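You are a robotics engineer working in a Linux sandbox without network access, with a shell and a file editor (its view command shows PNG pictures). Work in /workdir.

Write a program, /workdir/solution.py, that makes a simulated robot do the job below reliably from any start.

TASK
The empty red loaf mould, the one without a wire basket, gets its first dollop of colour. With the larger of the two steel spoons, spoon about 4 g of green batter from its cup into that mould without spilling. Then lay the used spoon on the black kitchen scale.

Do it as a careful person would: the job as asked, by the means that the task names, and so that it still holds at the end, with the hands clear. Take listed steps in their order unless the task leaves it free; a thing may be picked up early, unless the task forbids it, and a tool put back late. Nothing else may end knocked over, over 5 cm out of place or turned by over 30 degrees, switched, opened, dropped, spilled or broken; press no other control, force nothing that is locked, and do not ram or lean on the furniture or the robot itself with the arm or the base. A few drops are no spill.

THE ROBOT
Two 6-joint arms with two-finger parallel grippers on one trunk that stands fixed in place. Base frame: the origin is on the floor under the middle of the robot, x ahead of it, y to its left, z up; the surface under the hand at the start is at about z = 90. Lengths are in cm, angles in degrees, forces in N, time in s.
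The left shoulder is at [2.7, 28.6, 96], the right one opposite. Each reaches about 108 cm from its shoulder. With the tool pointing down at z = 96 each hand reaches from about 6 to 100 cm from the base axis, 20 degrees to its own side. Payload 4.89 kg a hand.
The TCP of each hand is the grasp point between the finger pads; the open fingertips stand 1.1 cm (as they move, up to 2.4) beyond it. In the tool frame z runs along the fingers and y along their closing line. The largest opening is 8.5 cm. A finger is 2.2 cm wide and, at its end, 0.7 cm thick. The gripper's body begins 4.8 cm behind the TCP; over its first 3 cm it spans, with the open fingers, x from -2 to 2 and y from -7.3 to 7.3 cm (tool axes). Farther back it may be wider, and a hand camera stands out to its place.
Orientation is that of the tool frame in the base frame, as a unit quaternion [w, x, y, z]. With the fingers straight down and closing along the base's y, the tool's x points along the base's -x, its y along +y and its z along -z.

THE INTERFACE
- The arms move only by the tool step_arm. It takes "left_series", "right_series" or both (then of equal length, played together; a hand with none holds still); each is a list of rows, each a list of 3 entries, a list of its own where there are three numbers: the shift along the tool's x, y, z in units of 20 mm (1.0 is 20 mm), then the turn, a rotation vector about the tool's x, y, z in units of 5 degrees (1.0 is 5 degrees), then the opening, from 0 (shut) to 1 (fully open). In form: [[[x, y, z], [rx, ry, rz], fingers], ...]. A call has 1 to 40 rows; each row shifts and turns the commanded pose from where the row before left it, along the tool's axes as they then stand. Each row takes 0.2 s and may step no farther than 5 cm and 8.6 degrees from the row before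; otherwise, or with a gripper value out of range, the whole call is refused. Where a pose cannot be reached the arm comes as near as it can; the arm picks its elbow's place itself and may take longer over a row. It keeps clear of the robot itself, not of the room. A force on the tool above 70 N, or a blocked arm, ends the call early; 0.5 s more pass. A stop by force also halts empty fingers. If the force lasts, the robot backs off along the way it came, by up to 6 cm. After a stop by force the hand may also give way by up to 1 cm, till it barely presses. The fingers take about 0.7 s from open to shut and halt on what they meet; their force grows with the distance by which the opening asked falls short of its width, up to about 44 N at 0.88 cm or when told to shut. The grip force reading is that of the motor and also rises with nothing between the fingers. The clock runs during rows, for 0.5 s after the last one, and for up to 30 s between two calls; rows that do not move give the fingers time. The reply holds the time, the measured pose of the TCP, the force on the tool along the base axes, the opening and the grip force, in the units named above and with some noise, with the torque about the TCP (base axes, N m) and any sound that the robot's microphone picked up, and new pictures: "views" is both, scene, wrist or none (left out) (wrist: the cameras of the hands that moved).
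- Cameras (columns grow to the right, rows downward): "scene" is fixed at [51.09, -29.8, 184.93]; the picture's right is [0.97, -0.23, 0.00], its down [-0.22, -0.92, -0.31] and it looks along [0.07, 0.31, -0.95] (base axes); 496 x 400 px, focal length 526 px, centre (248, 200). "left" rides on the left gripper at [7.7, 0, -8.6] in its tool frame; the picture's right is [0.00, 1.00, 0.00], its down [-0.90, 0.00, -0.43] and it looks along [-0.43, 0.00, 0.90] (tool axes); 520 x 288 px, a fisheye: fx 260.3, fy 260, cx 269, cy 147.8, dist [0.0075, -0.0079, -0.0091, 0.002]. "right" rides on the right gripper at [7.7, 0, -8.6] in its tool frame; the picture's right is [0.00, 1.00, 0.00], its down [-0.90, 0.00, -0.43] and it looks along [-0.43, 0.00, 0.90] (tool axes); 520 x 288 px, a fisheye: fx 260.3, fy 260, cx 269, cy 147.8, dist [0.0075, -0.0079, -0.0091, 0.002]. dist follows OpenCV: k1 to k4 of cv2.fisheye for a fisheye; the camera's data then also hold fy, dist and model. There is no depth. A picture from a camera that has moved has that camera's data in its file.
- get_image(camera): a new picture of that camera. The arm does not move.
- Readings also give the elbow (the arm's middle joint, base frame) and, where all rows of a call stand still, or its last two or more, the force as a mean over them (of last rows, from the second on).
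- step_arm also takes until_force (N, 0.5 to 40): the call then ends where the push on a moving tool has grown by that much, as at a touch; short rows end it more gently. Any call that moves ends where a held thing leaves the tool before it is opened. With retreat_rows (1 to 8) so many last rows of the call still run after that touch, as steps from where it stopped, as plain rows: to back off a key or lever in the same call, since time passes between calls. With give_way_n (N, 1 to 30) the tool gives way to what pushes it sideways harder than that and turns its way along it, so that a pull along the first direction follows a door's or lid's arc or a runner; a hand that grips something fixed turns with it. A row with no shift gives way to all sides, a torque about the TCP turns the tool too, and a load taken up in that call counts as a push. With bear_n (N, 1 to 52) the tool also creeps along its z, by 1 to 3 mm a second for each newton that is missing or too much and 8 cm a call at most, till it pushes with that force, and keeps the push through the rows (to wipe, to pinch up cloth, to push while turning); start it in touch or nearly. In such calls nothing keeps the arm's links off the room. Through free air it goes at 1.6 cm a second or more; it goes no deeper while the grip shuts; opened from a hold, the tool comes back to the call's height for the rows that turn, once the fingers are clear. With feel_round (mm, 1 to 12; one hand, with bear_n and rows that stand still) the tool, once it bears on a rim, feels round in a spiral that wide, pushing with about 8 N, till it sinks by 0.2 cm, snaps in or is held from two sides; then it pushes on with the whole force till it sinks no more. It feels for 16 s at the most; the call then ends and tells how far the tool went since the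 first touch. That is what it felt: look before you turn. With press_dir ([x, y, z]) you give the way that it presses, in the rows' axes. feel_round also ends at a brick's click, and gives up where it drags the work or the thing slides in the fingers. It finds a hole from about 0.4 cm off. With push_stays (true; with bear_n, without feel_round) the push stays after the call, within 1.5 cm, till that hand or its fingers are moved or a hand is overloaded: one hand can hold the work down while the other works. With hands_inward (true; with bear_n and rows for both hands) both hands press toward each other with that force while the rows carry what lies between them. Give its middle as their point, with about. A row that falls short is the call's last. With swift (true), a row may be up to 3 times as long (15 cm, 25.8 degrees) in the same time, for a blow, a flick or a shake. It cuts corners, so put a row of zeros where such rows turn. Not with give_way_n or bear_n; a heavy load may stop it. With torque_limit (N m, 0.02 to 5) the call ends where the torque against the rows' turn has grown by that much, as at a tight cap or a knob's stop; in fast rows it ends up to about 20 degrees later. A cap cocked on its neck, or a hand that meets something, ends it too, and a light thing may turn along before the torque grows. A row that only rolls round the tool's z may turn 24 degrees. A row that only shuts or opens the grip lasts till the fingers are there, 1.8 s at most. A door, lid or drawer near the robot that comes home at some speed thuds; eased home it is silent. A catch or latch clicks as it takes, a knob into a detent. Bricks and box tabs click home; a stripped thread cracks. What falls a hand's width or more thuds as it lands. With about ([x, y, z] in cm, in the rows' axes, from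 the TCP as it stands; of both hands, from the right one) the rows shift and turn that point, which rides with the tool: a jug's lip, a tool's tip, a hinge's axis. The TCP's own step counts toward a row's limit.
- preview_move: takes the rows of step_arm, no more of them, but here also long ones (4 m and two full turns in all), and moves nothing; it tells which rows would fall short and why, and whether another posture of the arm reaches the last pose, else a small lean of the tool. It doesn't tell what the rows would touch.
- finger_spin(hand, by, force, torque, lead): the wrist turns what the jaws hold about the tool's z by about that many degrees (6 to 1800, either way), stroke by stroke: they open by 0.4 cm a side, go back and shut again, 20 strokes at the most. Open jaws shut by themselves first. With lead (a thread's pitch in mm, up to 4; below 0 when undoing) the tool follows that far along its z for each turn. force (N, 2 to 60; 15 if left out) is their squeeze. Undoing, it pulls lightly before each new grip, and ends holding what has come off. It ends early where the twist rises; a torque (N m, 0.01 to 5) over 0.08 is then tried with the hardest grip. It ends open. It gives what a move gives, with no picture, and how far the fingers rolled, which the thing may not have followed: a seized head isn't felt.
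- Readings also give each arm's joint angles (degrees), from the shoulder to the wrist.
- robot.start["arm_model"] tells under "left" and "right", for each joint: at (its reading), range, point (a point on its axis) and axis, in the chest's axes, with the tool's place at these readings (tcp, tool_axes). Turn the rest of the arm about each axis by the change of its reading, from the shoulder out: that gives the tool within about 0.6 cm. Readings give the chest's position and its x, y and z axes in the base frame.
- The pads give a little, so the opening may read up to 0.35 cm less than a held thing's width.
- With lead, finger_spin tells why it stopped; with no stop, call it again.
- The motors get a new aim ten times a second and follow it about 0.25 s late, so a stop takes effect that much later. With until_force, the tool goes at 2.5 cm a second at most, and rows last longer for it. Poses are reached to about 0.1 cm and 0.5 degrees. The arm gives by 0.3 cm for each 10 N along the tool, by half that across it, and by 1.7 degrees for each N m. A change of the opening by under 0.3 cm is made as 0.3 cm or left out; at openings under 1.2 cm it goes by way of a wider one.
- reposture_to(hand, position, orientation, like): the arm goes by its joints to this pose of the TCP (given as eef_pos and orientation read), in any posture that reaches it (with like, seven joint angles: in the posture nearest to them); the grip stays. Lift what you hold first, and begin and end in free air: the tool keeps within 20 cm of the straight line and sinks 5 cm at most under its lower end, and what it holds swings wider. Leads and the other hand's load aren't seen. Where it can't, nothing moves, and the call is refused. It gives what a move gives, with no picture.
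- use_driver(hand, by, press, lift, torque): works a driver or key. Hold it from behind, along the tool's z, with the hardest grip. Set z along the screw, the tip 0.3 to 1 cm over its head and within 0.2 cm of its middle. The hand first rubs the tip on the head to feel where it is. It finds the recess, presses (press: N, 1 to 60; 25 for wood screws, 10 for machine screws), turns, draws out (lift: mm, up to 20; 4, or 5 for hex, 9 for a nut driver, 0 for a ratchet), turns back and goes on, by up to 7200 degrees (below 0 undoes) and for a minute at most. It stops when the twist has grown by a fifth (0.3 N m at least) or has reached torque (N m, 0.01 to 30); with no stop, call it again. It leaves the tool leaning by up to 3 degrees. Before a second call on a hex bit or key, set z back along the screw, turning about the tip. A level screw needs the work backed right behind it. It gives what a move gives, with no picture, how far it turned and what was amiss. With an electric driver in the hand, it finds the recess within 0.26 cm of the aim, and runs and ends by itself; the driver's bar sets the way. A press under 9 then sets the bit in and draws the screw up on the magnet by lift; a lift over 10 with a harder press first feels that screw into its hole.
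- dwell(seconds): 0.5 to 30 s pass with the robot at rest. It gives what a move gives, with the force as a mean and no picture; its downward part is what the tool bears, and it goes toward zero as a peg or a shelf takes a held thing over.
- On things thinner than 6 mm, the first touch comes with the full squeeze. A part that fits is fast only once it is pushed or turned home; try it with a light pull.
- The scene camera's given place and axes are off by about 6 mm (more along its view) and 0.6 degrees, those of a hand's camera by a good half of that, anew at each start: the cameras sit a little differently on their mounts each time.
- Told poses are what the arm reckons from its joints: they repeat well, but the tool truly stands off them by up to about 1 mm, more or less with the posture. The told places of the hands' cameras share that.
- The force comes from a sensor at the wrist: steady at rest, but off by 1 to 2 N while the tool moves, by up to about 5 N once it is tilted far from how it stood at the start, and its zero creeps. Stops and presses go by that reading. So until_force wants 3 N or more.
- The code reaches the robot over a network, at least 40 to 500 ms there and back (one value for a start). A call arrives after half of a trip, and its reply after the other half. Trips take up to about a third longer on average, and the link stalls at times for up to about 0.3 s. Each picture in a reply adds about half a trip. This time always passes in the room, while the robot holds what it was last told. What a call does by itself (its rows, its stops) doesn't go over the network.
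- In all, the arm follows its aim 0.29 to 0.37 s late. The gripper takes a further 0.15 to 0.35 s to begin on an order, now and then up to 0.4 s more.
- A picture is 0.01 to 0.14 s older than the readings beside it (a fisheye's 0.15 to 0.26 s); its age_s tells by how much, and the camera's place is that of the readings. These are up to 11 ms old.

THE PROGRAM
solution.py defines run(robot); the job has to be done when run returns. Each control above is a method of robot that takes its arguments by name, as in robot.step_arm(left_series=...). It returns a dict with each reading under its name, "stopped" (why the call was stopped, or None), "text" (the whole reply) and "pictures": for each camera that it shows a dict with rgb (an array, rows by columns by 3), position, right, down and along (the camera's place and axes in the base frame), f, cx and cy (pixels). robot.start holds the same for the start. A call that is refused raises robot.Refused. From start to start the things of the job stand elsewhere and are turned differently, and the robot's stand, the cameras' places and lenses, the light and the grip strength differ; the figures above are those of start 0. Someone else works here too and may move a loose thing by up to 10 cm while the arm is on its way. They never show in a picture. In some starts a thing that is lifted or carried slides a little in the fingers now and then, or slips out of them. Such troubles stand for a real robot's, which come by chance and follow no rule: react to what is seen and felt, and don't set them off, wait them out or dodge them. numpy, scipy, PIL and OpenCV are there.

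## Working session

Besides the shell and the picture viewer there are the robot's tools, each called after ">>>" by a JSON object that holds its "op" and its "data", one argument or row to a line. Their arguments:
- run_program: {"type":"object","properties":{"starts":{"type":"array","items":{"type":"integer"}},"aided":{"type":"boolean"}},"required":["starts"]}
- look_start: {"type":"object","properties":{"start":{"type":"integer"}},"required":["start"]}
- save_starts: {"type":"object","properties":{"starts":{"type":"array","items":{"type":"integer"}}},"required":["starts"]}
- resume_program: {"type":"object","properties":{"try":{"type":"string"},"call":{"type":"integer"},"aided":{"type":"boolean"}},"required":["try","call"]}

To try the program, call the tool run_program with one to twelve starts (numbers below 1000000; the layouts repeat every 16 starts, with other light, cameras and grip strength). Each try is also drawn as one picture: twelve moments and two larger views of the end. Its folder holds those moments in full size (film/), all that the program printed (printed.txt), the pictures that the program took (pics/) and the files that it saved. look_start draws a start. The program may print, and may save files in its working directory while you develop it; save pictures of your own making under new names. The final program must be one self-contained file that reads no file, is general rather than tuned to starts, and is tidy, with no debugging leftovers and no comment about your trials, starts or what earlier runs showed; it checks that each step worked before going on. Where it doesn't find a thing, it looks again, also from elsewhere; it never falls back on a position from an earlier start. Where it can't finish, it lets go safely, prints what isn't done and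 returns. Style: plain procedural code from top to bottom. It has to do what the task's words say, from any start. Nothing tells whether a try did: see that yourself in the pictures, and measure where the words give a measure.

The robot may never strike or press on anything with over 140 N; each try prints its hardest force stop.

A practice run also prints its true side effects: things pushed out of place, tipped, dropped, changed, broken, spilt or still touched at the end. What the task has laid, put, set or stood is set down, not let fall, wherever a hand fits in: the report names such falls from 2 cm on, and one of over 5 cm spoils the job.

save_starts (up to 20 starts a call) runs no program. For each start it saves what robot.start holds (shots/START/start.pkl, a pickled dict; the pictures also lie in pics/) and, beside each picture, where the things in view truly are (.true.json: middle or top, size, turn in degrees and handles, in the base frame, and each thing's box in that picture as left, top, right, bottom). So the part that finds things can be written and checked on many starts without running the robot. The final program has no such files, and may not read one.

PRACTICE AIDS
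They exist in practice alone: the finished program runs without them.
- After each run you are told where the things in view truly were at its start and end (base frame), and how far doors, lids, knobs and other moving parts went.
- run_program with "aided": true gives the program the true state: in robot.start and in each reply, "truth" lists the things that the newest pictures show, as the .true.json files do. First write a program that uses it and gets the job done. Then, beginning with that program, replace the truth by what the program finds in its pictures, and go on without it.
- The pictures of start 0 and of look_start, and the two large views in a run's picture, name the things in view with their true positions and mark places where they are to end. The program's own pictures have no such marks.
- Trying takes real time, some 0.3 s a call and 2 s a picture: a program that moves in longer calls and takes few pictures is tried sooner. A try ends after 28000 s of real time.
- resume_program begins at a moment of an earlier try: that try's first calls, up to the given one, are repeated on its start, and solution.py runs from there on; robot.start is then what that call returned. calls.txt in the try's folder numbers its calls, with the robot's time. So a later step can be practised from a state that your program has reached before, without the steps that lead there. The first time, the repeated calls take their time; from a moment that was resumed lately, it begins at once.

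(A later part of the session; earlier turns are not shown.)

```bash
cd /workdir; cat dev/p2_move.py | cut -c1-220
```

```text
# ---------------------------------------------------------------- the arm

def grasp(along, lean, flipped=False):
    """The tool's pose in the spoon's axes, with the fingertips round the handle and just off the counter."""
    tips = (along, 0, 0.2 + 1.1 * np.sin(np.radians(abs(lean))))
    return frame(tips, 180 * flipped, -lean, 180) @ frame((0, 0, -2.4))


SLANTED = grasp(NECK, 40)
FROM_ABOVE = [grasp(along, lean, flipped) for lean in (0, 20, -20) for along in (1.4, -2.6) for flipped in (False, True)]


def raised(pose, height):
    return frame((0, 0, height)) @ pose


def tool_pose(reading, side="left"):
    pose = frame(reading[side + "_eef_pos"])
    pose[:3, :3] = Rotation.from_quat(np.roll(reading[side + "_orientation"], -1)).as_matrix()
    return pose


def arm_model(start):
    """The left arm's six moving joints, in the base frame."""
    model, moving = start["arm_model"]["left"], [0, 1, 3, 4, 5, 6]
    chest = frame(start["chest position"])
    chest[:3, :3] = np.transpose(start["chest axes"])
    tool = frame(model["tcp"])
    tool[:3, :3] = np.transpose(model["tool_axes"])
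    axes = np.array(model["axis"])[moving] @ chest[:3, :3].T
    return dict(moving=moving, at=np.array(model["at"])[moving], range=np.array(model["range"])[moving], tool=chest @ tool,
                points=carried(chest, np.array(model["point"])[moving]), axes=axes / np.linalg.norm(axes, axis=1)[:, None])


def forward(arm, joints):
    """The tool's pose at these joint angles, and a point and the axis of each joint."""
    turns = Rotation.from_rotvec(arm["axes"] * (joints - arm["at"])[:, None], degrees=True).as_matrix()
    pose, points, axes = np.eye(4), [], []
    for point, axis, turn in zip(arm["points"], arm["axes"], turns):
        points.append(pose[:3, :3] @ point + pose[:3, 3])
        axes.append(pose[:3, :3] @ axis)
        pose[:3, 3] += pose[:3, :3] @ (point - turn @ point)
        pose[:3, :3] = pose[:3, :3] @ turn
    return pose @ arm["tool"], np.array(points), np.array(axes)


def joints_for(arm, target):
    """Joint angles that reach a pose well inside their ranges and with the elbow bent, or None."""
    joints = arm["at"].copy()
    for _ in range(30):
        tool, points, axes = forward(arm, joints)
        miss = np.r_[target[:3, 3] - tool[:3, 3], 20 * Rotation.from_matrix(target[:3, :3] @ tool[:3, :3].T).as_rotvec()]
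        if np.abs(miss).max() < 0.05:
            joints[5] = (joints[5] + 180) % 360 - 180
            inside = (arm["range"][:, 0] + 5 < joints) & (joints < arm["range"][:, 1] - 5)
            return joints if inside.all() and joints[2] > 14 and 12 < joints[4] < 168 else None
        jacobian = np.vstack([np.cross(axes, tool[:3, 3] - points).T, 20 * axes.T])
        change = np.degrees(np.linalg.solve(jacobian.T @ jacobian + 0.2 * np.eye(6), jacobian.T @ miss))
        joints += change * min(1, 25 / np.abs(change[:5]).max())
    return None


def distances_beside(rig, points):
    """For the cup and for the mould, how far each point lies outside its rim as seen from above; negative inside."""
    poses = [standing(rig["places"].get(thing["name"], NOT_YET_SEEN)) for thing in (CUP, MOULD)]
    cup, mould = (carried(np.linalg.inv(pose), points)[..., :2] for pose in poses)
    beyond = np.abs(mould) - (15.2, 5.0)
    return np.array([np.linalg.norm(cup, axis=-1) - 4.3, np.linalg.norm(np.maximum(beyond, 0), axis=-1) + np.minimum(beyond.max(-1), 0)])


def clearance(rig, target):
    """The least gap of the wrist to the counter, and of hand and wrist to cup and mould; far below zero if out of reach."""
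    joints = joints_for(rig["arm"], target)
    if joints is None:
        return -100.0
    inward = np.sign(HAND_BALLS[:, :3]) * [0, 1.2 * (rig["hold"] is not None), 0]
    wrist = np.linspace(*forward(rig["arm"], joints)[1][3:5], 3)
    centres = np.vstack([carried(target, HAND_BALLS[:, :3] - inward), wrist])
    radii, heights = np.r_[HAND_BALLS[:, 3], [7.5] * 3], centres[:, 2] - COUNTER
    gaps = np.hypot(distances_beside(rig, centres), np.maximum(heights - CUP["top"], 0)) - radii
    return min(gaps.min(), (heights - radii)[-3:].min())


def rows_through(pose, targets, fingers, stride):
    rows = []
    for target in targets:
        shift = target[:3, 3] - pose[:3, 3]
        turn = Rotation.from_matrix(pose[:3, :3].T @ target[:3, :3]).as_rotvec(degrees=True)
        count = int(max(np.linalg.norm(shift) / stride, np.linalg.norm(turn) / 7.5)) + 1
        for i in range(count):
            axes = pose[:3, :3] @ Rotation.from_rotvec(turn * i / count, degrees=True).as_matrix()
            rows.append([(shift @ axes / count / 2).tolist(), (turn / count / 5).tolist(), fingers])
        pose = target
    return rows


def move(rig, targets, stride=4.0, rest=0, look=False, until_force=None):
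    """Moves the left tool through poses and rests for some rows. Tells whether it ended at a touch."""
    rows = rows_through(tool_pose(rig["now"]), targets, rig["fingers"], stride)
    rows += [[[0, 0, 0], [0, 0, 0], rig["fingers"]]] * (rest + 2 * look)
    for first in range(0, len(rows), 40):
        options = {"until_force": until_force} if until_force else {}
        if look and first + 40 >= len(rows):
            options["views"] = "wrist"
        opening = rig["now"]["left_opening"]
        rig["now"] = rig["robot"].step_arm(left_series=rows[first:first + 40], **options)
        stopped = rig["now"]["stopped"]
        if rig["hold"] is not None:
            if stopped:
                rig["now"] = rig["robot"].dwell(seconds=0.5)
            if rig["now"]["left_opening"] < 0.15:
                rig["hold"] = None
                raise Setback("the spoon has slipped out of the fingers")
            if rig["now"]["left_opening"] < ON_EDGES <= opening:
                raise Setback("the spoon has turned on its side in the fingers")
        if stopped and until_force:
            return True
        if stopped:
            raise Setback(f"a move was stopped ({stopped})")
    return False


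def travel(rig, target, look=False):
    """Goes to a pose, rising over cup and mould, and the long way round where the wrist's stop lies between."""
    arm, here = rig["arm"], tool_pose(rig["now"])
    start, end = np.array(rig["now"]["left_joint angles"])[arm["moving"]], joints_for(arm, target)
    if end is None:
        raise OutOfReach("a pose is out of reach")
    count = int(max(np.abs(end - start).max() / 6, np.linalg.norm(target[:3, 3] - here[:3, 3]) / 3)) + 1
    shares = np.linspace(0, 1, count + 1)[:, None]
    path = frame(here[:3, 3] + shares * (target[:3, 3] - here[:3, 3]))
    if abs(end[5] - start[5]) > 70:
        path[:, :3, :3] = [forward(arm, joints)[0][:3, :3] for joints in start + shares * (end - start)]
        path[0], path[-1] = here, target
    else:
        turn = Rotation.from_matrix(target[:3, :3] @ here[:3, :3].T).as_rotvec()
        path[:, :3, :3] = Rotation.from_rotvec(shares * turn).as_matrix() @ here[:3, :3]
    low = np.array([[0, 0, 2.4]])
    if rig["hold"] is not None:
        low = np.vstack([low, carried(rig["hold"], patch(18.9, 2, 0))])
    points = carried(path, low)
    berth = 25 if target[2, 3] > COUNTER + CUP["top"] else 15
    needed = COUNTER + np.clip(berth - distances_beside(rig, points).min(0), 2.5, 11.5)
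    lifts = np.maximum(needed - points[..., 2], 0).max(-1)
    lifts = np.max(lifts - 1.5 * np.abs(shares - shares.T) * count, axis=1)
    path = [raised(pose, lift) for pose, lift in zip(path, lifts)]
    move(rig, path[int(lifts[0] < 0.3):] + [target] * int(lifts[-1] > 0), look=look)
    if np.linalg.norm(tool_pose(rig["now"])[:3, 3] - target[:3, 3]) > 1.5:
        raise OutOfReach("the hand fell short of its aim")


def set_fingers(rig, opening):
    rig["fingers"] = opening
    move(rig, [], rest=4)
    return rig["now"]["left_opening"]


# ---------------------------------------------------------------- finding the things

def measure_camera_shift(start):
    """How far the hand camera sits off its given place, in the tool's axes, from where it shows the open finger pads."""
    view, tool = make_view(start["pictures"]["left"]), tool_pose(start)
    shift, score = climb(lambda shifts: edge_score(view, OPEN_PADS, tool @ frame(-shifts)), (0, 0, 0), [0.35] * 3, count=600)
    return shift if score > 0.5 else np.zeros(3)


def hand_view(rig, hide_spoon=True):
    """The hand camera's newest picture, with the fingers and a held spoon masked."""
    if "left" not in (rig["now"].get("pictures") or {}):
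        move(rig, [], look=True)
    picture, tool = dict(rig["now"]["pictures"]["left"]), tool_pose(rig["now"])
    picture["position"] = picture["position"] + tool[:3, :3] @ rig["camera_shift"]
    picture["axes"] = np.column_stack([picture["right"], picture["down"], picture["along"]])
    inward = np.array([0, (3.0 - rig["now"]["left_opening"]) / 2, 0])
    shapes = [carried(tool, (part - inward) * [1, side, 1]) for part in FINGER_HULLS for side in (-1, 1)]
    if hide_spoon and rig["hold"] is not None:
        shapes += [carried(tool @ rig["hold"], np.vstack([SPOON_BOWL[0], [NECK, 0, 1.6]]))]
    hidden = np.zeros(picture["rgb"].shape[:2], np.uint8)
    for shape in shapes:
        cv2.fillConvexPoly(hidden, cv2.convexHull(np.column_stack(project(picture, shape)).astype(np.int32)), 1)
    return make_view(picture, cv2.dilate(hidden, np.ones((9, 9))) > 0)


def scene_view(rig):
    return make_view(rig["robot"].get_image(camera="scene")["pictures"]["scene"])


def working_yaw(rig, spot):
    """A heading for the hand over a spot: away from the shoulder, and well short of the wrist's stop."""
    x, y = spot[:2] - rig["arm"]["points"][0, :2]
    return np.degrees(np.arctan2(y, x)) - 25


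def viewpoint(rig, thing, spot):
    """The tool pose, with a held spoon level, from which the camera sees a spot clear of fingers and spoon."""
    tool = frame(yaw=working_yaw(rig, spot)) @ (SLANTED if rig["hold"] is None else np.linalg.inv(rig["hold"]))
    sight = (-0.23, 0, 0.97) if rig["hold"] is None else (-0.22, 0.33 if spot[0] < WORK_AREA[0][0] else -0.33, 0.92)
    tool[:3, 3] = [*spot[:2], COUNTER + thing["top"]] - tool[:3, :3] @ (CAMERA_AT + 36 * np.array(sight))
    return tool


def spots_to_search(rig, thing):
    """Where the thing was last seen, then where the scene camera shows its like, then all along the counter.
    Each spot comes with whether a good match points to it."""
    if thing["name"] in rig["places"]:
        yield rig["places"][thing["name"]], True
    for sweep in SWEEPS:
        for place, score in find(scene_view(rig), thing, *WORK_AREA):
            if score > 0.5 * thing["least"] and np.linalg.norm(place[:2] - rig["arm"]["points"][0, :2]) < 106:
                yield place, score > thing["least"]
        for spot in sweep:
            yield np.array(spot, float), False


def locate(rig, thing):
    """Finds a thing in the middle of the hand camera's picture and notes its place. A faint match counts only
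    where another view has shown the thing well."""
    for spot, expected in spots_to_search(rig, thing):
        for _ in range(3):
            try:
                travel(rig, viewpoint(rig, thing, spot), look=True)
            except OutOfReach:
                break
            place, score = find(hand_view(rig), thing, spot, (16, 16))[0]
            faint, off = score < thing["least"], np.linalg.norm(place[:2] - spot[:2])
            if score < 0.6 * thing["least"]:
                break
            if off < 4:
                if faint and not (expected and off < 2):
                    break
                rig["places"][thing["name"]] = place
                return place
            spot, expected = place, not faint
    raise Unfinished(f"the {thing['name']} was not found")


def still_there(rig, thing, least):
    """Checks from close by that a thing is where it was seen, and notes its place more exactly."""
    view, seen = hand_view(rig), rig["places"][thing["name"]]
    edges, spread = np.concatenate(thing["edges"], axis=1), np.array([0.3, 0.3, 1.2 * (len(thing["yaws"]) > 1)])

    def score(places):
        return edge_score(view, edges, standing(places)) - 0.02 * np.linalg.norm((places - seen) * [1, 1, 0.3], axis=1) ** 2

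    place, match = climb(score, seen, spread)
    if match > least:
        rig["places"][thing["name"]] = place
    return match > least


def measure_hold(rig):
    """Notes how the spoon now sits in the fingers: it may have slid, dipped or rolled about its sloping neck."""
    view, tool = hand_view(rig, hide_spoon=False), tool_pose(rig["now"])
    neck, likely = frame((NECK - 1, 0, 1.5), pitch=-10), np.array([0.4, 0.08, 0.25, 0.3, 5.0, 12.0])

    def holds(slips):
        return np.linalg.inv(SLANTED) @ neck @ frame(slips[..., :3], *slips[..., 3:].T) @ np.linalg.inv(neck)

    def score(slips):
        return outline_score(view, [SPOON_BOWL], tool @ holds(slips)) - 0.015 * np.log1p((slips / likely) ** 2).sum(-1)

    guesses = [rig["slip"]] + [[0, 0, 0, 0, dip, roll] for dip, roll in ((0, -15), (0, 15), (10, 0))]
    slip, match = max((climb(score, guess, likely * 0.7, count=600) for guess in guesses), key=lambda fit: fit[1])
    if match > 0.3:
        rig["slip"], rig["hold"] = slip, holds(slip)
    return match > 0.3


def measure_load(rig):
    """The grams of batter on the level spoon, from the size of the blob: a light green oval in its own dark reflection."""
    view, spoon = hand_view(rig, hide_spoon=False), tool_pose(rig["now"]) @ rig["hold"]
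    angles = np.linspace(0, 2 * np.pi, 48, endpoint=False)
    light = cv2.GaussianBlur(np.log(view["rgb"].sum(-1) + 20), (0, 0), 0.7)
    (u0, u1, _), (v0, _, v1) = project(view, carried(spoon, np.array([[7.8, 0, 1.6], [7.8, -1, 1.6], [8.8, 0, 1.6]])))
    per_cm = abs(u1 - u0)

    def score(ovals):
        u, v, across, along = (ovals[:, [i]] for i in range(4))

        def ring(image, share, beyond):
            return sample(image, u + (share * across + beyond) * np.cos(angles), v + (share * along + beyond) * np.sin(angles))

        step = np.tanh((ring(light, 1, -1.2) - ring(light, 1, 1.2)) / 0.15) * ring(view["valid"], 1, 1.2)
        green = np.mean([ring(view["kinds"]["green"], share, beyond) for share, beyond in ((0.4, 0), (0.8, 0), (1, 2))], axis=(0, 2))
        shapely = (np.abs(np.log(np.abs(along / across) + 1e-6)) < 0.3) & (across > 0.5 * per_cm) & (np.hypot(u - u0, v - v0) < 1.8 * per_cm)
        return step.mean(-1) * green * shapely[:, 0]

    oval, match = max((climb(score, (u0, v1 + (radius - 0.6) * per_cm, radius * per_cm, radius * per_cm), (3, 4, 1.5, 1.5))
                       for radius in (0.7, 1.0, 1.3, 1.6)), key=lambda fit: fit[1])
    return 0.0 if match < 0.45 else float(0.85 * (2 * oval[2] / per_cm) * (2 * oval[3] / per_cm))
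```

```bash
cd /workdir; cat dev/p3_job.py | cut -c1-220; cat dev/x5.py; cat dev/dbg.py; cat dev/build.sh
```

```text
# ---------------------------------------------------------------- taking the spoon

def room_to_grip(rig, place, way):
    """The clearance of a grasp of the spoon, allowing for some error in its yaw; negative if the arm cannot do it."""
    targets = [standing(place + [0, 0, turn]) @ way for turn in (-3, 3)]
    return min(clearance(rig, pose) for pose in [*targets, raised(targets[0], LIFT)])


def can_grip_slanted(rig, place):
    """Only with the wrist on the robot's side of the spoon, clear of tall things, and on the working side of its stop."""
    off_working = (place[2] - working_yaw(rig, place) + 180) % 360 - 180
    return np.cos(np.radians(place[2])) > 0.55 and off_working < 30 and room_to_grip(rig, place, SLANTED) > 1.5


def free_places(rig, place):
    """Places on the bare counter where the spoon could lie with its handle toward the robot, nearest first."""
    views = [hand_view(rig), scene_view(rig)]
    cup, scale = (rig["places"][thing["name"]] for thing in (CUP, SCALE))
    taken = np.vstack([carried(standing(place), SPOON_HANDLE[0]), carried(standing(cup), CUP["edges"][0][0]),
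                       carried(standing(scale), SCALE["edges"][1][0])])
    grid = np.meshgrid(place[0] + np.arange(-20, 21, 2), place[1] + np.arange(-24, 25, 2), [-45, -30])
    places = np.column_stack([values.ravel() for values in grid])
    points = carried(standing(places), patch(24, 7, 0))
    local = carried(np.linalg.inv(standing(place)), points)
    bare = np.max([sample(view["kinds"]["counter"], *project(view, points)) for view in views], axis=0)
    bare[(np.abs(local[..., :2]) < (11, 3.5)).all(-1)] = 1
    inland = points[..., 0].min(-1) - taken[:, 0].min()
    cost = np.linalg.norm(places[:, :2] - place[:2], axis=1) + 150 * (1 - bare.mean(-1)) + 2 * np.maximum(2 - inland, 0)
    return [places[i] for i in np.argsort(cost) if inland[i] > -2 and bare[i].mean() > 0.7]


def ways_to_grip(rig, place):
    """The grasps that fit, best first. One from above comes with a place to lay the spoon, where the slanted one fits."""
    if can_grip_slanted(rig, place):
        yield SLANTED, place
    rooms = [min(room_to_grip(rig, place, way), 2.5) for way in FROM_ABOVE]
    goals = free_places(rig, place)[:40]
    for index in np.argsort(np.negative(rooms), kind="stable"):
        for goal in goals if rooms[index] > -0.5 else []:
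            if room_to_grip(rig, goal, FROM_ABOVE[index]) > 1.5 and all(
                    can_grip_slanted(rig, goal + [0, 0, turn]) for turn in (-5, 5)):
                yield FROM_ABOVE[index], goal
                break


def pick_up(rig, way):
    """Grips the spoon's handle and lifts it."""
    target = standing(rig["places"][SPOON["name"]]) @ way
    travel(rig, raised(target, LIFT))
    move(rig, [raised(target, 3.5)], look=True)
    if not still_there(rig, SPOON, 0.35):
        raise Setback("the spoon is no longer where it was seen")
    spoon = standing(rig["places"][SPOON["name"]])
    target = spoon @ way
    rig["grasps_tried"] += 1
    move(rig, [raised(target, 2.0), raised(target, -0.6)], stride=0.3, until_force=4)
    height = tool_pose(rig["now"])[2, 3] - target[2, 3] + 0.25
    if height > 0.6:
        raise Setback("the fingers met something above the counter")
    move(rig, [raised(target, max(height, -0.1))])
    if not ON_EDGES < set_fingers(rig, 0.0) < 1.5:
        raise Setback("the fingers did not close on the handle")
    rig.update(hold=np.linalg.inv(tool_pose(rig["now"])) @ spoon, slip=np.zeros(6), grasps_tried=0)
    move(rig, [raised(target, 1.0), raised(target, 3.0)], stride=2.0)


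def set_down(rig, target):
    """Lowers the hand toward a pose till the spoon rests, lets go and lifts the hand away."""
    travel(rig, raised(target, 3.0))
    for force in (3, 6):
        touched = move(rig, [raised(target, -1.8)], stride=0.25, until_force=force)
        height = tool_pose(rig["now"])[2, 3] - target[2, 3]
        if height < 0.8:
            break
    if not touched or height > 2:
        raise Setback("the spoon did not come to rest where it should")
    rig["hold"] = None
    set_fingers(rig, AJAR)
    move(rig, [raised(tool_pose(rig["now"]), height) for height in (1.5, LIFT)], stride=2.5)


def take_spoon(rig):
    """Ends with the spoon in the slanted grasp. One that points the wrong way is laid round first, and one that
    leans far to a side is laid flat, since it would turn over in the fingers."""
    for attempt in range(5):
        ways = list(islice(ways_to_grip(rig, locate(rig, SPOON)), rig["grasps_tried"] + 1))
        if not ways:
            raise Unfinished("there is no room to take the spoon by its handle")
        way, goal = ways[rig["grasps_tried"] % len(ways)]
        pick_up(rig, way)
        if way is SLANTED and measure_hold(rig) and abs(rig["slip"][5]) < 10 + 3 * attempt:
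            return
        set_down(rig, standing(goal) @ frame(roll=-np.clip(rig["slip"][5], -15, 15)) @ way)
        rig["places"][SPOON["name"]] = goal
    raise Unfinished("the spoon does not sit well in the fingers")


# ---------------------------------------------------------------- spooning
# A stroke is a list of keys for the middle of the spoon's bowl: (rows to get there, ahead, height, pitch, roll).

OVER_CUP = (5, -1.0, 13.5, 0, 0)
DIP = [(6, -0.3, 12.0, 40, 0), (3, 0.4, 8.6, 53, 0), (2, 1.0, 6.8, 55, 0), (2, 1.1, 5.3, 51, 0), (2, 1.1, 5.3, 50, 0),
       (1, 1.1, 6.8, 48, 0), (1, 0.7, 8.2, 42, 0), (1, -0.2, 9.6, 35, 0)]
OVER_MOULD = (6, 0, 13.7, 0, 0)
POUR = [(6, 0, 8.7, 25, 0), (12, -0.8, 7.4, 45, 80), (15, -0.8, 7.4, 45, 80), (12, 0, 8.7, 25, 0)]


def tool_for(rig, station, ahead, height, pitch, roll):
    """The tool pose that puts the spoon's bowl `ahead` of a station and at a height over it."""
    return station @ frame((ahead, 0, height), 0, pitch, roll) @ frame(-BOWL) @ np.linalg.inv(rig["hold"])


def plan_stroke(rig, options):
    """The tool poses of the first of some (station, stroke) options that leaves the arm room, else of the roomiest."""
    best = 0.0, None, None
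    for station, keys in options:
        room = min(clearance(rig, tool_for(rig, station, *key[1:])) for key in keys)
        best = max(best, (room, station, np.array(keys)), key=lambda option: option[0])
        if room > 0.5:
            break
    _, station, keys = best
    if station is None:
        raise Unfinished("the arm has no room to work with the spoon")
    steps = [np.linspace(last[1:], key[1:], int(key[0]) + 1)[1:] for last, key in zip(keys, keys[1:])]
    return [tool_for(rig, station, *values) for values in np.vstack([keys[0, 1:], *steps])]


def hover_over(rig, thing, options, *settings):
    """Brings the level bowl over a thing and makes sure of the thing's place and of the grip. Gives the stroke from there."""
    for least in (0.55, 0.5, 0.4, 0.35, 0.35):
        travel(rig, plan_stroke(rig, options(rig, *settings))[0], look=True)
        measure_hold(rig)
        if still_there(rig, thing, least):
            return plan_stroke(rig, options(rig, *settings))
        locate(rig, thing)
    raise Unfinished(f"the {thing['name']} does not stay where it is seen")


def ways_at_cup(rig, refill, tilt):
    """Into the batter if the spoon is to be refilled, and then tilted over the cup for a while."""
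    cup, drain = rig["places"][CUP["name"]], [(3, -0.7, 11.5, tilt, 0), (10, -0.7, 11.5, tilt, 0)]
    for turn in (0, -15, 12, -30, -45, -60):
        yield standing([*cup[:2], working_yaw(rig, cup) + turn]), [OVER_CUP, *(DIP if refill else []), *drain, OVER_CUP]


def ways_to_pour(rig):
    mould = standing(rig["places"][MOULD["name"]])
    for spot in carried(mould, np.array([[along, 0, 0] for along in (0, 4, -4, 8, -8)])):
        for rise in (0, 1.5, 3.0):
            for turn in (0, 10, -10, 18):
                yield standing([*spot[:2], working_yaw(rig, spot) + turn], COUNTER + rise), [OVER_MOULD, *POUR, OVER_MOULD]


def ways_to_lay(rig):
    """Across the middle of the pan, beyond the display; with the bowl a little down where the wrist needs to be higher."""
    scale = standing(rig["places"][SCALE["name"]])
    pan = max(carried(scale, np.array([[1.8, 0, 0], [-1.8, 0, 0]])), key=lambda point: point[0])
    for pitch, back in sorted(product(range(0, 25, 4), (1.5, 3, 4.5, 6)), key=lambda way: way[0] + 3 * way[1]):
        for yaw in (-50, -60, -40, -70):
            yield standing([*pan[:2], yaw]), [(0, BOWL[0] - back, 13.5, 0, 0), (1, BOWL[0] - back, SCALE["top"] + BOWL[2], pitch, 0)]


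def scoop(rig):
    """Fills the bowl and lets the excess run back into the cup; the steeper the tilt, the less stays on the spoon."""
    grams, tilt = 0.0, 30.0
    for attempt in range(8):
        move(rig, hover_over(rig, CUP, ways_at_cup, grams < WANTED_GRAMS, tilt), look=True)
        measure_hold(rig)
        grams = measure_load(rig)
        if abs(grams - WANTED_GRAMS) < 0.55 + 0.1 * attempt:
            print(f"The spoon holds about {grams:.1f} g of batter.")
            return
        tilt = np.clip(tilt + np.clip(4 * (grams - WANTED_GRAMS), -7, 5), 12, 48)
    raise Unfinished("the spoon does not bring up the right amount of batter")


def dollop_in_mould(rig):
    """Looks for green on the mould's floor, if need be from either side of the spoon."""
    here, mould = tool_pose(rig["now"]), standing(rig["places"][MOULD["name"]])
    for aside in (0, 3, -3):
        if aside:
            move(rig, [here @ frame((0, aside, 0))], look=True)
        if area_share(hand_view(rig), "green", patch(28, 8, 0.6, (57, 17)), mould) > 0.005:
            return True
    return False


def pour(rig):
    """Tips the batter into the mould, and checks that it has left the spoon and lies in there."""
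    for _ in range(3):
        path = hover_over(rig, MOULD, ways_to_pour)
        rig["tipped"] = True
        move(rig, path, look=True)
        measure_hold(rig)
        if measure_load(rig) == 0:
            break
    else:
        raise Unfinished("the batter does not come off the spoon")
    if not dollop_in_mould(rig):
        raise Unfinished("no batter is to be seen in the mould")
    rig["served"] = True


def spoon_on_scale(rig):
    scale = rig["places"][SCALE["name"]]
    travel(rig, viewpoint(rig, SCALE, scale), look=True)
    return find(hand_view(rig), SPOON_ON_PAN, scale, (6, 4), COUNTER + SCALE["top"])[0][1] > SPOON_ON_PAN["least"]


def lay_on_scale(rig):
    set_down(rig, hover_over(rig, SCALE, ways_to_lay)[-1])
    if not spoon_on_scale(rig):
        raise Setback("the spoon is not to be seen on the scale")


def put_back(rig):
    set_down(rig, standing(rig["places"][SPOON["name"]]) @ np.linalg.inv(rig["hold"]))


# ---------------------------------------------------------------- the job

def set_up(robot):
    """Takes the right hand out of the way and sets the left fingers ajar."""
    rig = dict(robot=robot, arm=arm_model(robot.start), camera_shift=measure_camera_shift(robot.start), places={},
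               fingers=AJAR, hold=None, slip=np.zeros(6), grasps_tried=0, tipped=False, served=False)
    right = tool_pose(robot.start, "right")
    rows = rows_through(right, [frame(RIGHT_HAND_REST - right[:3, 3]) @ right], 1.0, 4.0)
    rig["now"] = robot.step_arm(right_series=rows, left_series=[[[0, 0, 0], [0, 0, 0], AJAR]] * len(rows))
    return rig


def back_off(rig):
    """Lifts the hand straight up above the things, and opens it if it is empty."""
    if rig["hold"] is None:
        set_fingers(rig, AJAR)
    here = tool_pose(rig["now"])
    move(rig, [raised(here, max(COUNTER + 17 - here[2, 3], 0))], stride=2.0)


def work(rig):
    """Does those steps of the job that are still open."""
    for thing in (SCALE, MOULD, CUP):
        if thing["name"] not in rig["places"]:
            locate(rig, thing)
    if rig["hold"] is not None and rig["now"]["left_opening"] < ON_EDGES:
        put_back(rig)
    if rig["hold"] is None:
        if rig["served"] and spoon_on_scale(rig):
            return
        take_spoon(rig)
    if not rig["tipped"]:
        scoop(rig)
    if not rig["served"]:
        pour(rig)
    lay_on_scale(rig)


def let_go(rig):
    """Frees the hand: a spoon that it still holds goes on the scale, or else back where it lay."""
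    for put_away in (lay_on_scale, put_back):
        try:
            back_off(rig)
            if rig["hold"] is not None:
                put_away(rig)
                return put_away is lay_on_scale
        except (Setback, Unfinished, rig["robot"].Refused) as trouble:
            print("While letting go:", trouble)
    return False


def run(robot):
    rig = set_up(robot)
    for attempt in range(15):
        try:
            if attempt:
                back_off(rig)
            work(rig)
            print("The batter is in the mould and the spoon lies on the scale.")
            return
        except (Setback, robot.Refused) as setback:
            print("Setback:", setback)
        except Unfinished as reason:
            print("Giving up:", reason)
            break
    laid = let_go(rig)
    if not rig["served"]:
        print("Not done: spooning the batter into the mould.")
    if not laid:
        print("Not done: laying the spoon on the scale.")

def scoop(rig):
    k = int(rig["robot"].start["pictures"]["scene"]["rgb"][::7, ::7].sum()) % 3
    for refill, tilt in [(True, 22), (True, 30), (True, 37), (True, (22, 30, 37)[k])]:
        move(rig, hover_over(rig, CUP, ways_at_cup, refill, tilt), look=True)
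        measure_hold(rig); print("tilt", tilt, end=" "); measure_load(rig)
def pour(rig):
    rig["tipped"] = rig["served"] = True


# ---- debug
import pickle, time as _time
np.set_printoptions(precision=2, suppress=True, linewidth=200)
_N = {'large spoon': 'spoon', 'cup of green batter': 'cup of green batter', 'empty mould': 'empty loaf mould', 'kitchen scale': 'kitchen scale'}
_n = [0]
def _truth(rig, name):
    return next((t for t in rig["now"].get("truth") or [] if t["name"] == _N.get(name, name)), None)
def _dump(rig, tag, **kw):
    _n[0] += 1
    pickle.dump(dict({k: v for k, v in rig.items() if k != "robot"}, **kw), open(f"d{_n[0]:02d}_{tag}.pkl", "wb"))
def _err(rig, thing, place):
    t = _truth(rig, thing["name"])
    if not t: return ""
    per = 360 if thing["name"] == "large spoon" else 1 if thing is CUP else 90
    return "err %s %.1f tilt %s" % (place[:2] - t["centre"][:2], (place[2] - t["yaw"] + per / 2) % per - per / 2, t.get("tilt"))
_find, _still, _move, _climb, _setup = find, still_there, move, climb, set_up
_rig, _last = {}, [0]
def climb(*a, **k):
    r = _climb(*a, **k); _last[0] = r; return r
def find(view, thing, *a, **k):
    r = _find(view, thing, *a, **k); rig = _rig.get("r")
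    hand = "dist" in view
    _log("find", "hand" if hand else "scene", thing["name"], r[0][0], "%.2f" % r[0][1], "next %.2f" % r[1][1], _err(rig, thing, r[0][0]) if hand else "")
    if hand: _dump(rig, "find_" + thing["name"].split()[-1], spot=a[0])
    return r
def still_there(rig, thing, least):
    _dump(rig, "near_" + thing["name"].split()[-1])
    r = _still(rig, thing, least)
    _log("near", thing["name"], _last[0][0], "%.2f" % _last[0][1], _err(rig, thing, _last[0][0]))
    return r
def move(rig, targets, **k):
    _rig["r"] = rig
    try:
        return _move(rig, targets, **k)
    finally:
        n = rig["now"]
        if n["stopped"] or k.get("until_force") or not targets:
            _log("  t", n["t"], np.array(n["left_eef_pos"]), "open", n["left_opening"], n["left_gripper_force"], "F", n["left_contact_force"], str(n["stopped"])[:60])
def set_up(robot):
    r = _setup(robot); _log("shift", r["camera_shift"]); return r

def _log(*a):
    open("log.txt", "a").write(" ".join(map(str, a)) + "\n")
_mh, _ml = measure_hold, measure_load
def measure_hold(rig):
    _dump(rig, "hold")
    r = _mh(rig); t = _truth(rig, "spoon"); P = tool_pose(rig["now"]) @ rig["hold"]
    _log("hold t", rig["now"]["t"], r, rig["slip"], "%.2f" % _fits[-1], "open", rig["now"]["left_opening"], *(("centre err", carried(P, np.array([[0, 0, .9]]))[0] - t["centre"], "tilt", t["tilt"], "est %.0f" % np.degrees(np.arccos(P[2, 2]))) if t else ()))
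    return r
def measure_load(rig):
    _dump(rig, "load")
    r = _ml(rig); _log("load %.2f" % r, "%.2f" % _fits[-1]); print("load %.2f" % r, end="; "); return r
_fits = []
def climb(*a, **k):
    r = _climb(*a, **k); _last[0] = r; _hist.append(r[1]); _fits.append(max(_hist[-4:])); return r
_hist = []
_dm, _sd = dollop_in_mould, set_down
def dollop_in_mould(rig):
    r = _dm(rig); _dump(rig, "dollop"); _log("dollop", r, rig["now"]["t"]); return r
def set_down(rig, target):
    _log("set_down", target[:3, 3], "lean %.0f" % np.degrees(np.arccos(-target[2, 2]))); return _sd(rig, target)
_ps = 0
#!/bin/bash
# usage: build.sh [extra files]
cd /workdir; cat dev/p1_see.py dev/p2_move.py dev/p3_job.py "$@" > solution.py; python3 -c "import ast;ast.parse(open('solution.py').read())"
```

```bash
cd /workdir; dev/build.sh dev/dbg.py dev/x5.py; timeout 500 python3 dev/mock.py 3 9 2>&1 | tail -20
```

```text
3 t 85 calls 25 worst (np.float64(0.8), 67) unreach 0 end [  0.8   1.2 -50. ] ['tilt 22', 'load 0.00', 'tilt 30', 'tilt 37', 'tilt 30'] The batter
9 t 86 calls 25 worst (np.float64(0.7), 82) unreach 0 end [  0.8   1.2 -50. ] ['tilt 22', 'tilt 30', 'tilt 37', 'tilt 22'] The batter
```

>>> {"op": "run_program", "data": {
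  "starts": [3,9,13,7,19,25,47,0],
  "aided": true
}}

```text
start 3: the program ran to its end; ended at 105 s after 31 calls; force stops 0; side effects: something was spilt; picture: runs/019_start3/film.png
truly, at the start (base frame, cm): spoon middle [79.5, 56.4, 90.9], turned -36.0 degrees; cup of green batter middle [72.0, 10.0, 95.0], turned 122.0 degrees; empty loaf mould middle [86.5, 8.5, 94.7], turned -83.0 degrees; kitchen scale pan top [76.8, -22.0, 91.8], turned -90.0 degrees; kitchen scale tare button middle [66.4, -27.5, 91.9], slid to -0.0 (shut 0.0, open 0.2); kitchen scale middle [75.0, -22.0, 90.9], turned -90.0 degrees; pink spatula spoon middle [91.2, 35.8, 90.4], turned -47.0 degrees
truly, at the end (base frame, cm): spoon middle [75.9, -20.8, 92.7], turned -50.0 degrees; cup of green batter middle [72.0, 10.0, 95.0], turned 122.0 degrees; empty loaf mould middle [86.5, 8.5, 94.7], turned -83.0 degrees; kitchen scale pan top [76.8, -22.0, 91.8], turned -90.0 degrees; kitchen scale middle [75.0, -22.0, 90.9], turned -90.0 degrees; kitchen scale tare button middle [66.4, -27.5, 91.9], slid to -0.0 (shut 0.0, open 0.2); wire basket middle [106.4, 10.2, 95.7], turned -79.0 degrees; lid middle [65.0, -90.5, 110.6], turned -110.0 degrees; rainbow soap loaf middle [106.5, 10.0, 95.2]
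truly, parts that move: kitchen scale tare button slides from 0 (shut) to 2 (open) mm: -0 at the start, -0 to -0 on the way, -0 at the end; top left drawer unit drawer slides from 0 (shut) to 475 (open) mm: 0 at the start, 0 to 0 on the way, 0 at the end; dial turns from 0 (shut) to 355 (open) degrees: 0 at the start, 0 to 0 on the way, 0 at the end; second left drawer unit drawer slides from 0 (shut) to 475 (open) mm: 0 at the start, 0 to 0 on the way, 0 at the end
tilt 22 load 2.27; tilt 30 load 0.00; tilt 37 load 1.46; tilt 30 load 2.86; The batter is in the mould and the spoon lies on the scale.

start 9: the program ran to its end; ended at 167 s after 58 calls; force stops 0; side effects: none; picture: runs/019_start9/film.png
truly, at the start (base frame, cm): spoon middle [69.1, 53.1, 90.9], turned -42.0 degrees; cup of green batter middle [60.9, -0.4, 95.0], turned 20.0 degrees; empty loaf mould middle [80.0, 5.0, 94.7], turned -90.0 degrees; kitchen scale pan top [71.8, -27.0, 91.8], turned -90.0 degrees; pink spatula spoon middle [86.2, 30.8, 90.4], turned -47.0 degrees; kitchen scale tare button middle [61.4, -32.5, 91.9], slid to -0.0 (shut 0.0, open 0.2); kitchen scale middle [70.0, -27.0, 90.9], turned -90.0 degrees
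truly, at the end (base frame, cm): spoon middle [71.2, -25.4, 92.7], turned -61.0 degrees; cup of green batter middle [60.9, -0.3, 95.0], turned 20.0 degrees; empty loaf mould middle [80.0, 5.0, 94.7], turned -90.0 degrees; kitchen scale pan top [71.8, -27.0, 91.8], turned -90.0 degrees; kitchen scale middle [70.0, -27.0, 90.9], turned -90.0 degrees; kitchen scale tare button middle [61.4, -32.5, 91.9], slid to -0.0 (shut 0.0, open 0.2); wire basket middle [101.4, 5.2, 95.7], turned -79.0 degrees; rainbow soap loaf middle [101.5, 4.9, 95.2]; loaf mould middle [101.5, 5.0, 95.3], turned -79.0 degrees; teal spatula spoon middle [93.0, -37.5, 90.4], turned 6.0 degrees
truly, parts that move: kitchen scale tare button slides from 0 (shut) to 2 (open) mm: -0 at the start, -0 to -0 on the way, -0 at the end; top left drawer unit drawer slides from 0 (shut) to 475 (open) mm: 0 at the start, 0 to 0 on the way, 0 at the end; dial turns from 0 (shut) to 355 (open) degrees: 0 at the start, 0 to 0 on the way, 0 at the end; second left drawer unit drawer slides from 0 (shut) to 475 (open) mm: 0 at the start, 0 to 0 on the way, 0 at the end
tilt 22 load 0.00; tilt 30 load 0.00; tilt 37 load 0.00; tilt 30 load 0.00; The batter is in the mould and the spoon lies on the scale.

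start 13: the program ran to its end; ended at 108 s after 31 calls; force stops 0; side effects: none; picture: runs/019_start13/film.png
truly, at the start (base frame, cm): spoon middle [72.0, 46.1, 90.9], turned -38.0 degrees; cup of green batter middle [66.1, 12.1, 95.0], turned -167.0 degrees; empty loaf mould middle [90.0, 10.0, 94.7], turned -90.0 degrees; kitchen scale pan top [81.8, -22.0, 91.8], turned -90.0 degrees; kitchen scale tare button middle [71.4, -27.5, 91.9], slid to -0.0 (shut 0.0, open 0.2); kitchen scale middle [80.0, -22.0, 90.9], turned -90.0 degrees
truly, at the end (base frame, cm): spoon middle [81.2, -20.8, 92.7], turned -50.0 degrees; cup of green batter middle [66.1, 12.1, 95.0], turned -167.0 degrees; empty loaf mould middle [90.0, 10.0, 94.7], turned -90.0 degrees; kitchen scale pan top [81.8, -22.0, 91.8], turned -90.0 degrees; kitchen scale middle [80.0, -22.0, 90.9], turned -90.0 degrees; kitchen scale tare button middle [71.4, -27.5, 91.9], slid to -0.0 (shut 0.0, open 0.2); wire basket middle [111.4, 10.2, 95.7], turned -79.0 degrees; rainbow soap loaf middle [111.5, 10.0, 95.2]
truly, parts that move: kitchen scale tare button slides from 0 (shut) to 2 (open) mm: -0 at the start, -0 to -0 on the way, -0 at the end; top left drawer unit drawer slides from 0 (shut) to 475 (open) mm: 0 at the start, 0 to 0 on the way, 0 at the end
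tilt 22 load 0.00; tilt 30 load 4.18; tilt 37 load 0.00; tilt 30 load 0.00; The batter is in the mould and the spoon lies on the scale.

start 7: the program ran to its end; ended at 159 s after 49 calls; force stops 0; side effects: none; picture: runs/019_start7/film.png
truly, at the start (base frame, cm): spoon middle [90.7, 48.2, 90.9], turned 31.0 degrees; cup of green batter middle [69.3, -9.2, 95.0], turned 135.0 degrees; empty loaf mould middle [85.0, 5.0, 94.7], turned -90.0 degrees; kitchen scale pan top [76.8, -27.0, 91.8], turned -90.0 degrees; kitchen scale tare button middle [66.4, -32.5, 91.9], slid to -0.0 (shut 0.0, open 0.2); kitchen scale middle [75.0, -27.0, 90.9], turned -90.0 degrees
truly, at the end (base frame, cm): spoon middle [75.8, -25.8, 92.7], turned -50.0 degrees; cup of green batter middle [69.3, -9.2, 95.0], turned 135.0 degrees; empty loaf mould middle [85.0, 5.0, 94.7], turned -90.0 degrees; kitchen scale pan top [76.8, -27.0, 91.8], turned -90.0 degrees; kitchen scale middle [75.0, -27.0, 90.9], turned -90.0 degrees; kitchen scale tare button middle [66.4, -32.5, 91.9], slid to -0.0 (shut 0.0, open 0.2); wire basket middle [106.4, 5.2, 95.7], turned -79.0 degrees; rainbow soap loaf middle [106.5, 4.9, 95.2]; loaf mould middle [106.5, 5.0, 95.3], turned -79.0 degrees
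truly, parts that move: kitchen scale tare button slides from 0 (shut) to 2 (open) mm: -0 at the start, -0 to -0 on the way, -0 at the end; top left drawer unit drawer slides from 0 (shut) to 475 (open) mm: 0 at the start, 0 to 0 on the way, 0 at the end; dial turns from 0 (shut) to 355 (open) degrees: 0 at the start, 0 to 0 on the way, 0 at the end; second left drawer unit drawer slides from 0 (shut) to 475 (open) mm: 0 at the start, 0 to 0 on the way, 0 at the end
tilt 22 load 0.00; tilt 30 load 0.00; tilt 37 load 0.00; tilt 37 load 0.00; The batter is in the mould and the spoon lies on the scale.

start 19: the program ran to its end; ended at 117 s after 33 calls; force stops 0; side effects: something was spilt; picture: runs/019_start19/film.png
truly, at the start (base frame, cm): spoon middle [79.5, 56.4, 90.9], turned -36.0 degrees; cup of green batter middle [72.0, 10.0, 95.0], turned 122.0 degrees; empty loaf mould middle [86.5, 8.5, 94.7], turned -83.0 degrees; kitchen scale pan top [76.8, -22.0, 91.8], turned -90.0 degrees; kitchen scale tare button middle [66.4, -27.5, 91.9], slid to -0.0 (shut 0.0, open 0.2); kitchen scale middle [75.0, -22.0, 90.9], turned -90.0 degrees
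truly, at the end (base frame, cm): spoon middle [76.4, -20.7, 92.7], turned -69.0 degrees; cup of green batter middle [72.0, 10.0, 95.0], turned 122.0 degrees; empty loaf mould middle [86.5, 8.5, 94.7], turned -83.0 degrees; kitchen scale pan top [76.8, -22.0, 91.8], turned -90.0 degrees; kitchen scale middle [75.0, -22.0, 90.9], turned -90.0 degrees; kitchen scale tare button middle [66.4, -27.5, 91.9], slid to -0.0 (shut 0.0, open 0.2); wire basket middle [106.4, 10.2, 95.7], turned -79.0 degrees; rainbow soap loaf middle [106.5, 10.0, 95.2]
truly, parts that move: kitchen scale tare button slides from 0 (shut) to 2 (open) mm: -0 at the start, -0 to -0 on the way, -0 at the end; top left drawer unit drawer slides from 0 (shut) to 475 (open) mm: 0 at the start, 0 to 0 on the way, 0 at the end; dial turns from 0 (shut) to 355 (open) degrees: 0 at the start, 0 to 0 on the way, 0 at the end; second left drawer unit drawer slides from 0 (shut) to 475 (open) mm: 0 at the start, 0 to 0 on the way, 0 at the end
tilt 22 load 1.20; tilt 30 load 0.00; tilt 37 load 0.00; tilt 37 load 0.00; The batter is in the mould and the spoon lies on the scale.

start 25: the program ran to its end; ended at 115 s after 31 calls; force stops 0; side effects: none; picture: runs/019_start25/film.png
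truly, at the start (base frame, cm): spoon middle [69.1, 53.1, 90.9], turned -42.0 degrees; cup of green batter middle [60.9, -0.4, 95.0], turned 20.0 degrees; empty loaf mould middle [80.0, 5.0, 94.7], turned -90.0 degrees; kitchen scale pan top [71.8, -27.0, 91.8], turned -90.0 degrees; kitchen scale tare button middle [61.4, -32.5, 91.9], slid to -0.0 (shut 0.0, open 0.2); kitchen scale middle [70.0, -27.0, 90.9], turned -90.0 degrees; pink spatula spoon middle [86.2, 30.8, 90.4], turned -47.0 degrees
truly, at the end (base frame, cm): spoon middle [71.3, -25.2, 92.7], turned -71.0 degrees; cup of green batter middle [60.9, -0.4, 95.0], turned 20.0 degrees; empty loaf mould middle [80.0, 5.0, 94.7], turned -90.0 degrees; kitchen scale pan top [71.8, -27.0, 91.8], turned -90.0 degrees; kitchen scale middle [70.0, -27.0, 90.9], turned -90.0 degrees; kitchen scale tare button middle [61.4, -32.5, 91.9], slid to -0.0 (shut 0.0, open 0.2); wire basket middle [101.4, 5.2, 95.7], turned -79.0 degrees; rainbow soap loaf middle [101.5, 5.0, 95.2]; loaf mould middle [101.5, 5.0, 95.3], turned -79.0 degrees; teal spatula spoon middle [93.0, -37.5, 90.4], turned 6.0 degrees
truly, parts that move: kitchen scale tare button slides from 0 (shut) to 2 (open) mm: -0 at the start, -0 to -0 on the way, -0 at the end; top left drawer unit drawer slides from 0 (shut) to 475 (open) mm: 0 at the start, 0 to 0 on the way, 0 at the end; dial turns from 0 (shut) to 355 (open) degrees: 0 at the start, 0 to 0 on the way, 0 at the end; second left drawer unit drawer slides from 0 (shut) to 475 (open) mm: 0 at the start, 0 to 0 on the way, 0 at the end
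tilt 22 load 3.03; tilt 30 load 3.98; tilt 37 load 0.00; tilt 30 load 0.00; The batter is in the mould and the spoon lies on the scale.

start 47: the program ran to its end; ended at 297 s after 106 calls; force stops 0; side effects: none; picture: runs/019_start47/film.png
truly, at the start (base frame, cm): spoon middle [65.5, 34.7, 90.9], turned 40.0 degrees; cup of green batter middle [65.3, -4.5, 95.0], turned 3.0 degrees; empty loaf mould middle [84.8, -2.6, 94.7], turned 103.0 degrees; kitchen scale pan top [76.8, -32.0, 91.8], turned -90.0 degrees; kitchen scale tare button middle [66.4, -37.5, 91.9], slid to -0.0 (shut 0.0, open 0.2); kitchen scale middle [75.0, -32.0, 90.9], turned -90.0 degrees
truly, at the end (base frame, cm): spoon middle [76.1, -30.6, 92.7], turned -60.0 degrees; cup of green batter middle [65.3, -4.5, 95.0], turned 3.0 degrees; empty loaf mould middle [84.8, -2.6, 94.7], turned 103.0 degrees; kitchen scale pan top [76.8, -32.0, 91.8], turned -90.0 degrees; kitchen scale middle [75.0, -32.0, 90.9], turned -90.0 degrees; kitchen scale tare button middle [66.4, -37.5, 91.9], slid to -0.0 (shut 0.0, open 0.2); wire basket middle [106.4, 0.2, 95.7], turned -79.0 degrees; rainbow soap loaf middle [106.5, -0.1, 95.2]; loaf mould middle [106.5, 0.0, 95.3], turned -79.0 degrees
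truly, parts that move: kitchen scale tare button slides from 0 (shut) to 2 (open) mm: -0 at the start, -0 to -0 on the way, -0 at the end; left bench cupboard door turns from 0 (shut) to 108 (open) degrees: 0 at the start, 0 to 0 on the way, 0 at the end
Setback: the spoon is no longer where it was seen
Setback: the spoon has slipped out of the fingers
Setback: the spoon has slipped out of the fingers
Setback: the spoon has slipped out of the fingers
Setback: the spoon has slipped out of the fingers
tilt 22 load 0.00; tilt 30 load 0.00; tilt 37 load 0.00; tilt 30 load 0.00; The batter is in the mould and the spoon lies on the scale.

start 0: the program ran to its end; ended at 177 s after 52 calls; force stops 0; side effects: spilled 6 ml or g; something was spilt; picture: runs/019_start0/film.png
truly, at the start (base frame, cm): spoon middle [58.9, 10.6, 90.9], turned 74.0 degrees; cup of green batter middle [60.5, -10.1, 95.0], turned 85.0 degrees; empty loaf mould middle [78.4, -0.5, 94.7], turned -98.0 degrees; kitchen scale pan top [71.8, -27.0, 91.8], turned -90.0 degrees; kitchen scale tare button middle [61.4, -32.5, 91.9], slid to -0.0 (shut 0.0, open 0.2); kitchen scale middle [70.0, -27.0, 90.9], turned -90.0 degrees; empty mixing cup middle [87.0, -52.5, 95.0], turned -90.0 degrees; swirl stick middle [93.0, -42.5, 90.3], turned 1.0 degrees; teal spatula spoon middle [93.0, -37.5, 90.4], turned 6.0 degrees; pink spatula spoon middle [86.2, 30.8, 90.4], turned -47.0 degrees; soap trimming middle [70.2, -73.2, 90.4], turned -65.0 degrees
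truly, at the end (base frame, cm): spoon middle [71.0, -25.6, 92.7], turned -50.0 degrees; cup of green batter middle [60.5, -10.3, 95.0], turned 85.0 degrees; empty loaf mould middle [78.4, -0.5, 94.7], turned -98.0 degrees; kitchen scale pan top [71.8, -27.0, 91.8], turned -90.0 degrees; kitchen scale middle [70.0, -27.0, 90.9], turned -90.0 degrees; kitchen scale tare button middle [61.4, -32.5, 91.9], slid to -0.0 (shut 0.0, open 0.2); wire basket middle [101.4, 5.2, 95.7], turned -79.0 degrees; rainbow soap loaf middle [101.5, 4.9, 95.2]; loaf mould middle [101.5, 5.0, 95.3], turned -79.0 degrees; teal spatula spoon middle [93.0, -37.5, 90.4], turned 6.0 degrees
truly, parts that move: kitchen scale tare button slides from 0 (shut) to 2 (open) mm: -0 at the start, -0 to -0 on the way, -0 at the end
Setback: the spoon is no longer where it was seen
tilt 22 load 1.71; tilt 30 load 4.60; tilt 37 load 0.00; tilt 30 load 2.09; The batter is in the mould and the spoon lies on the scale.
```

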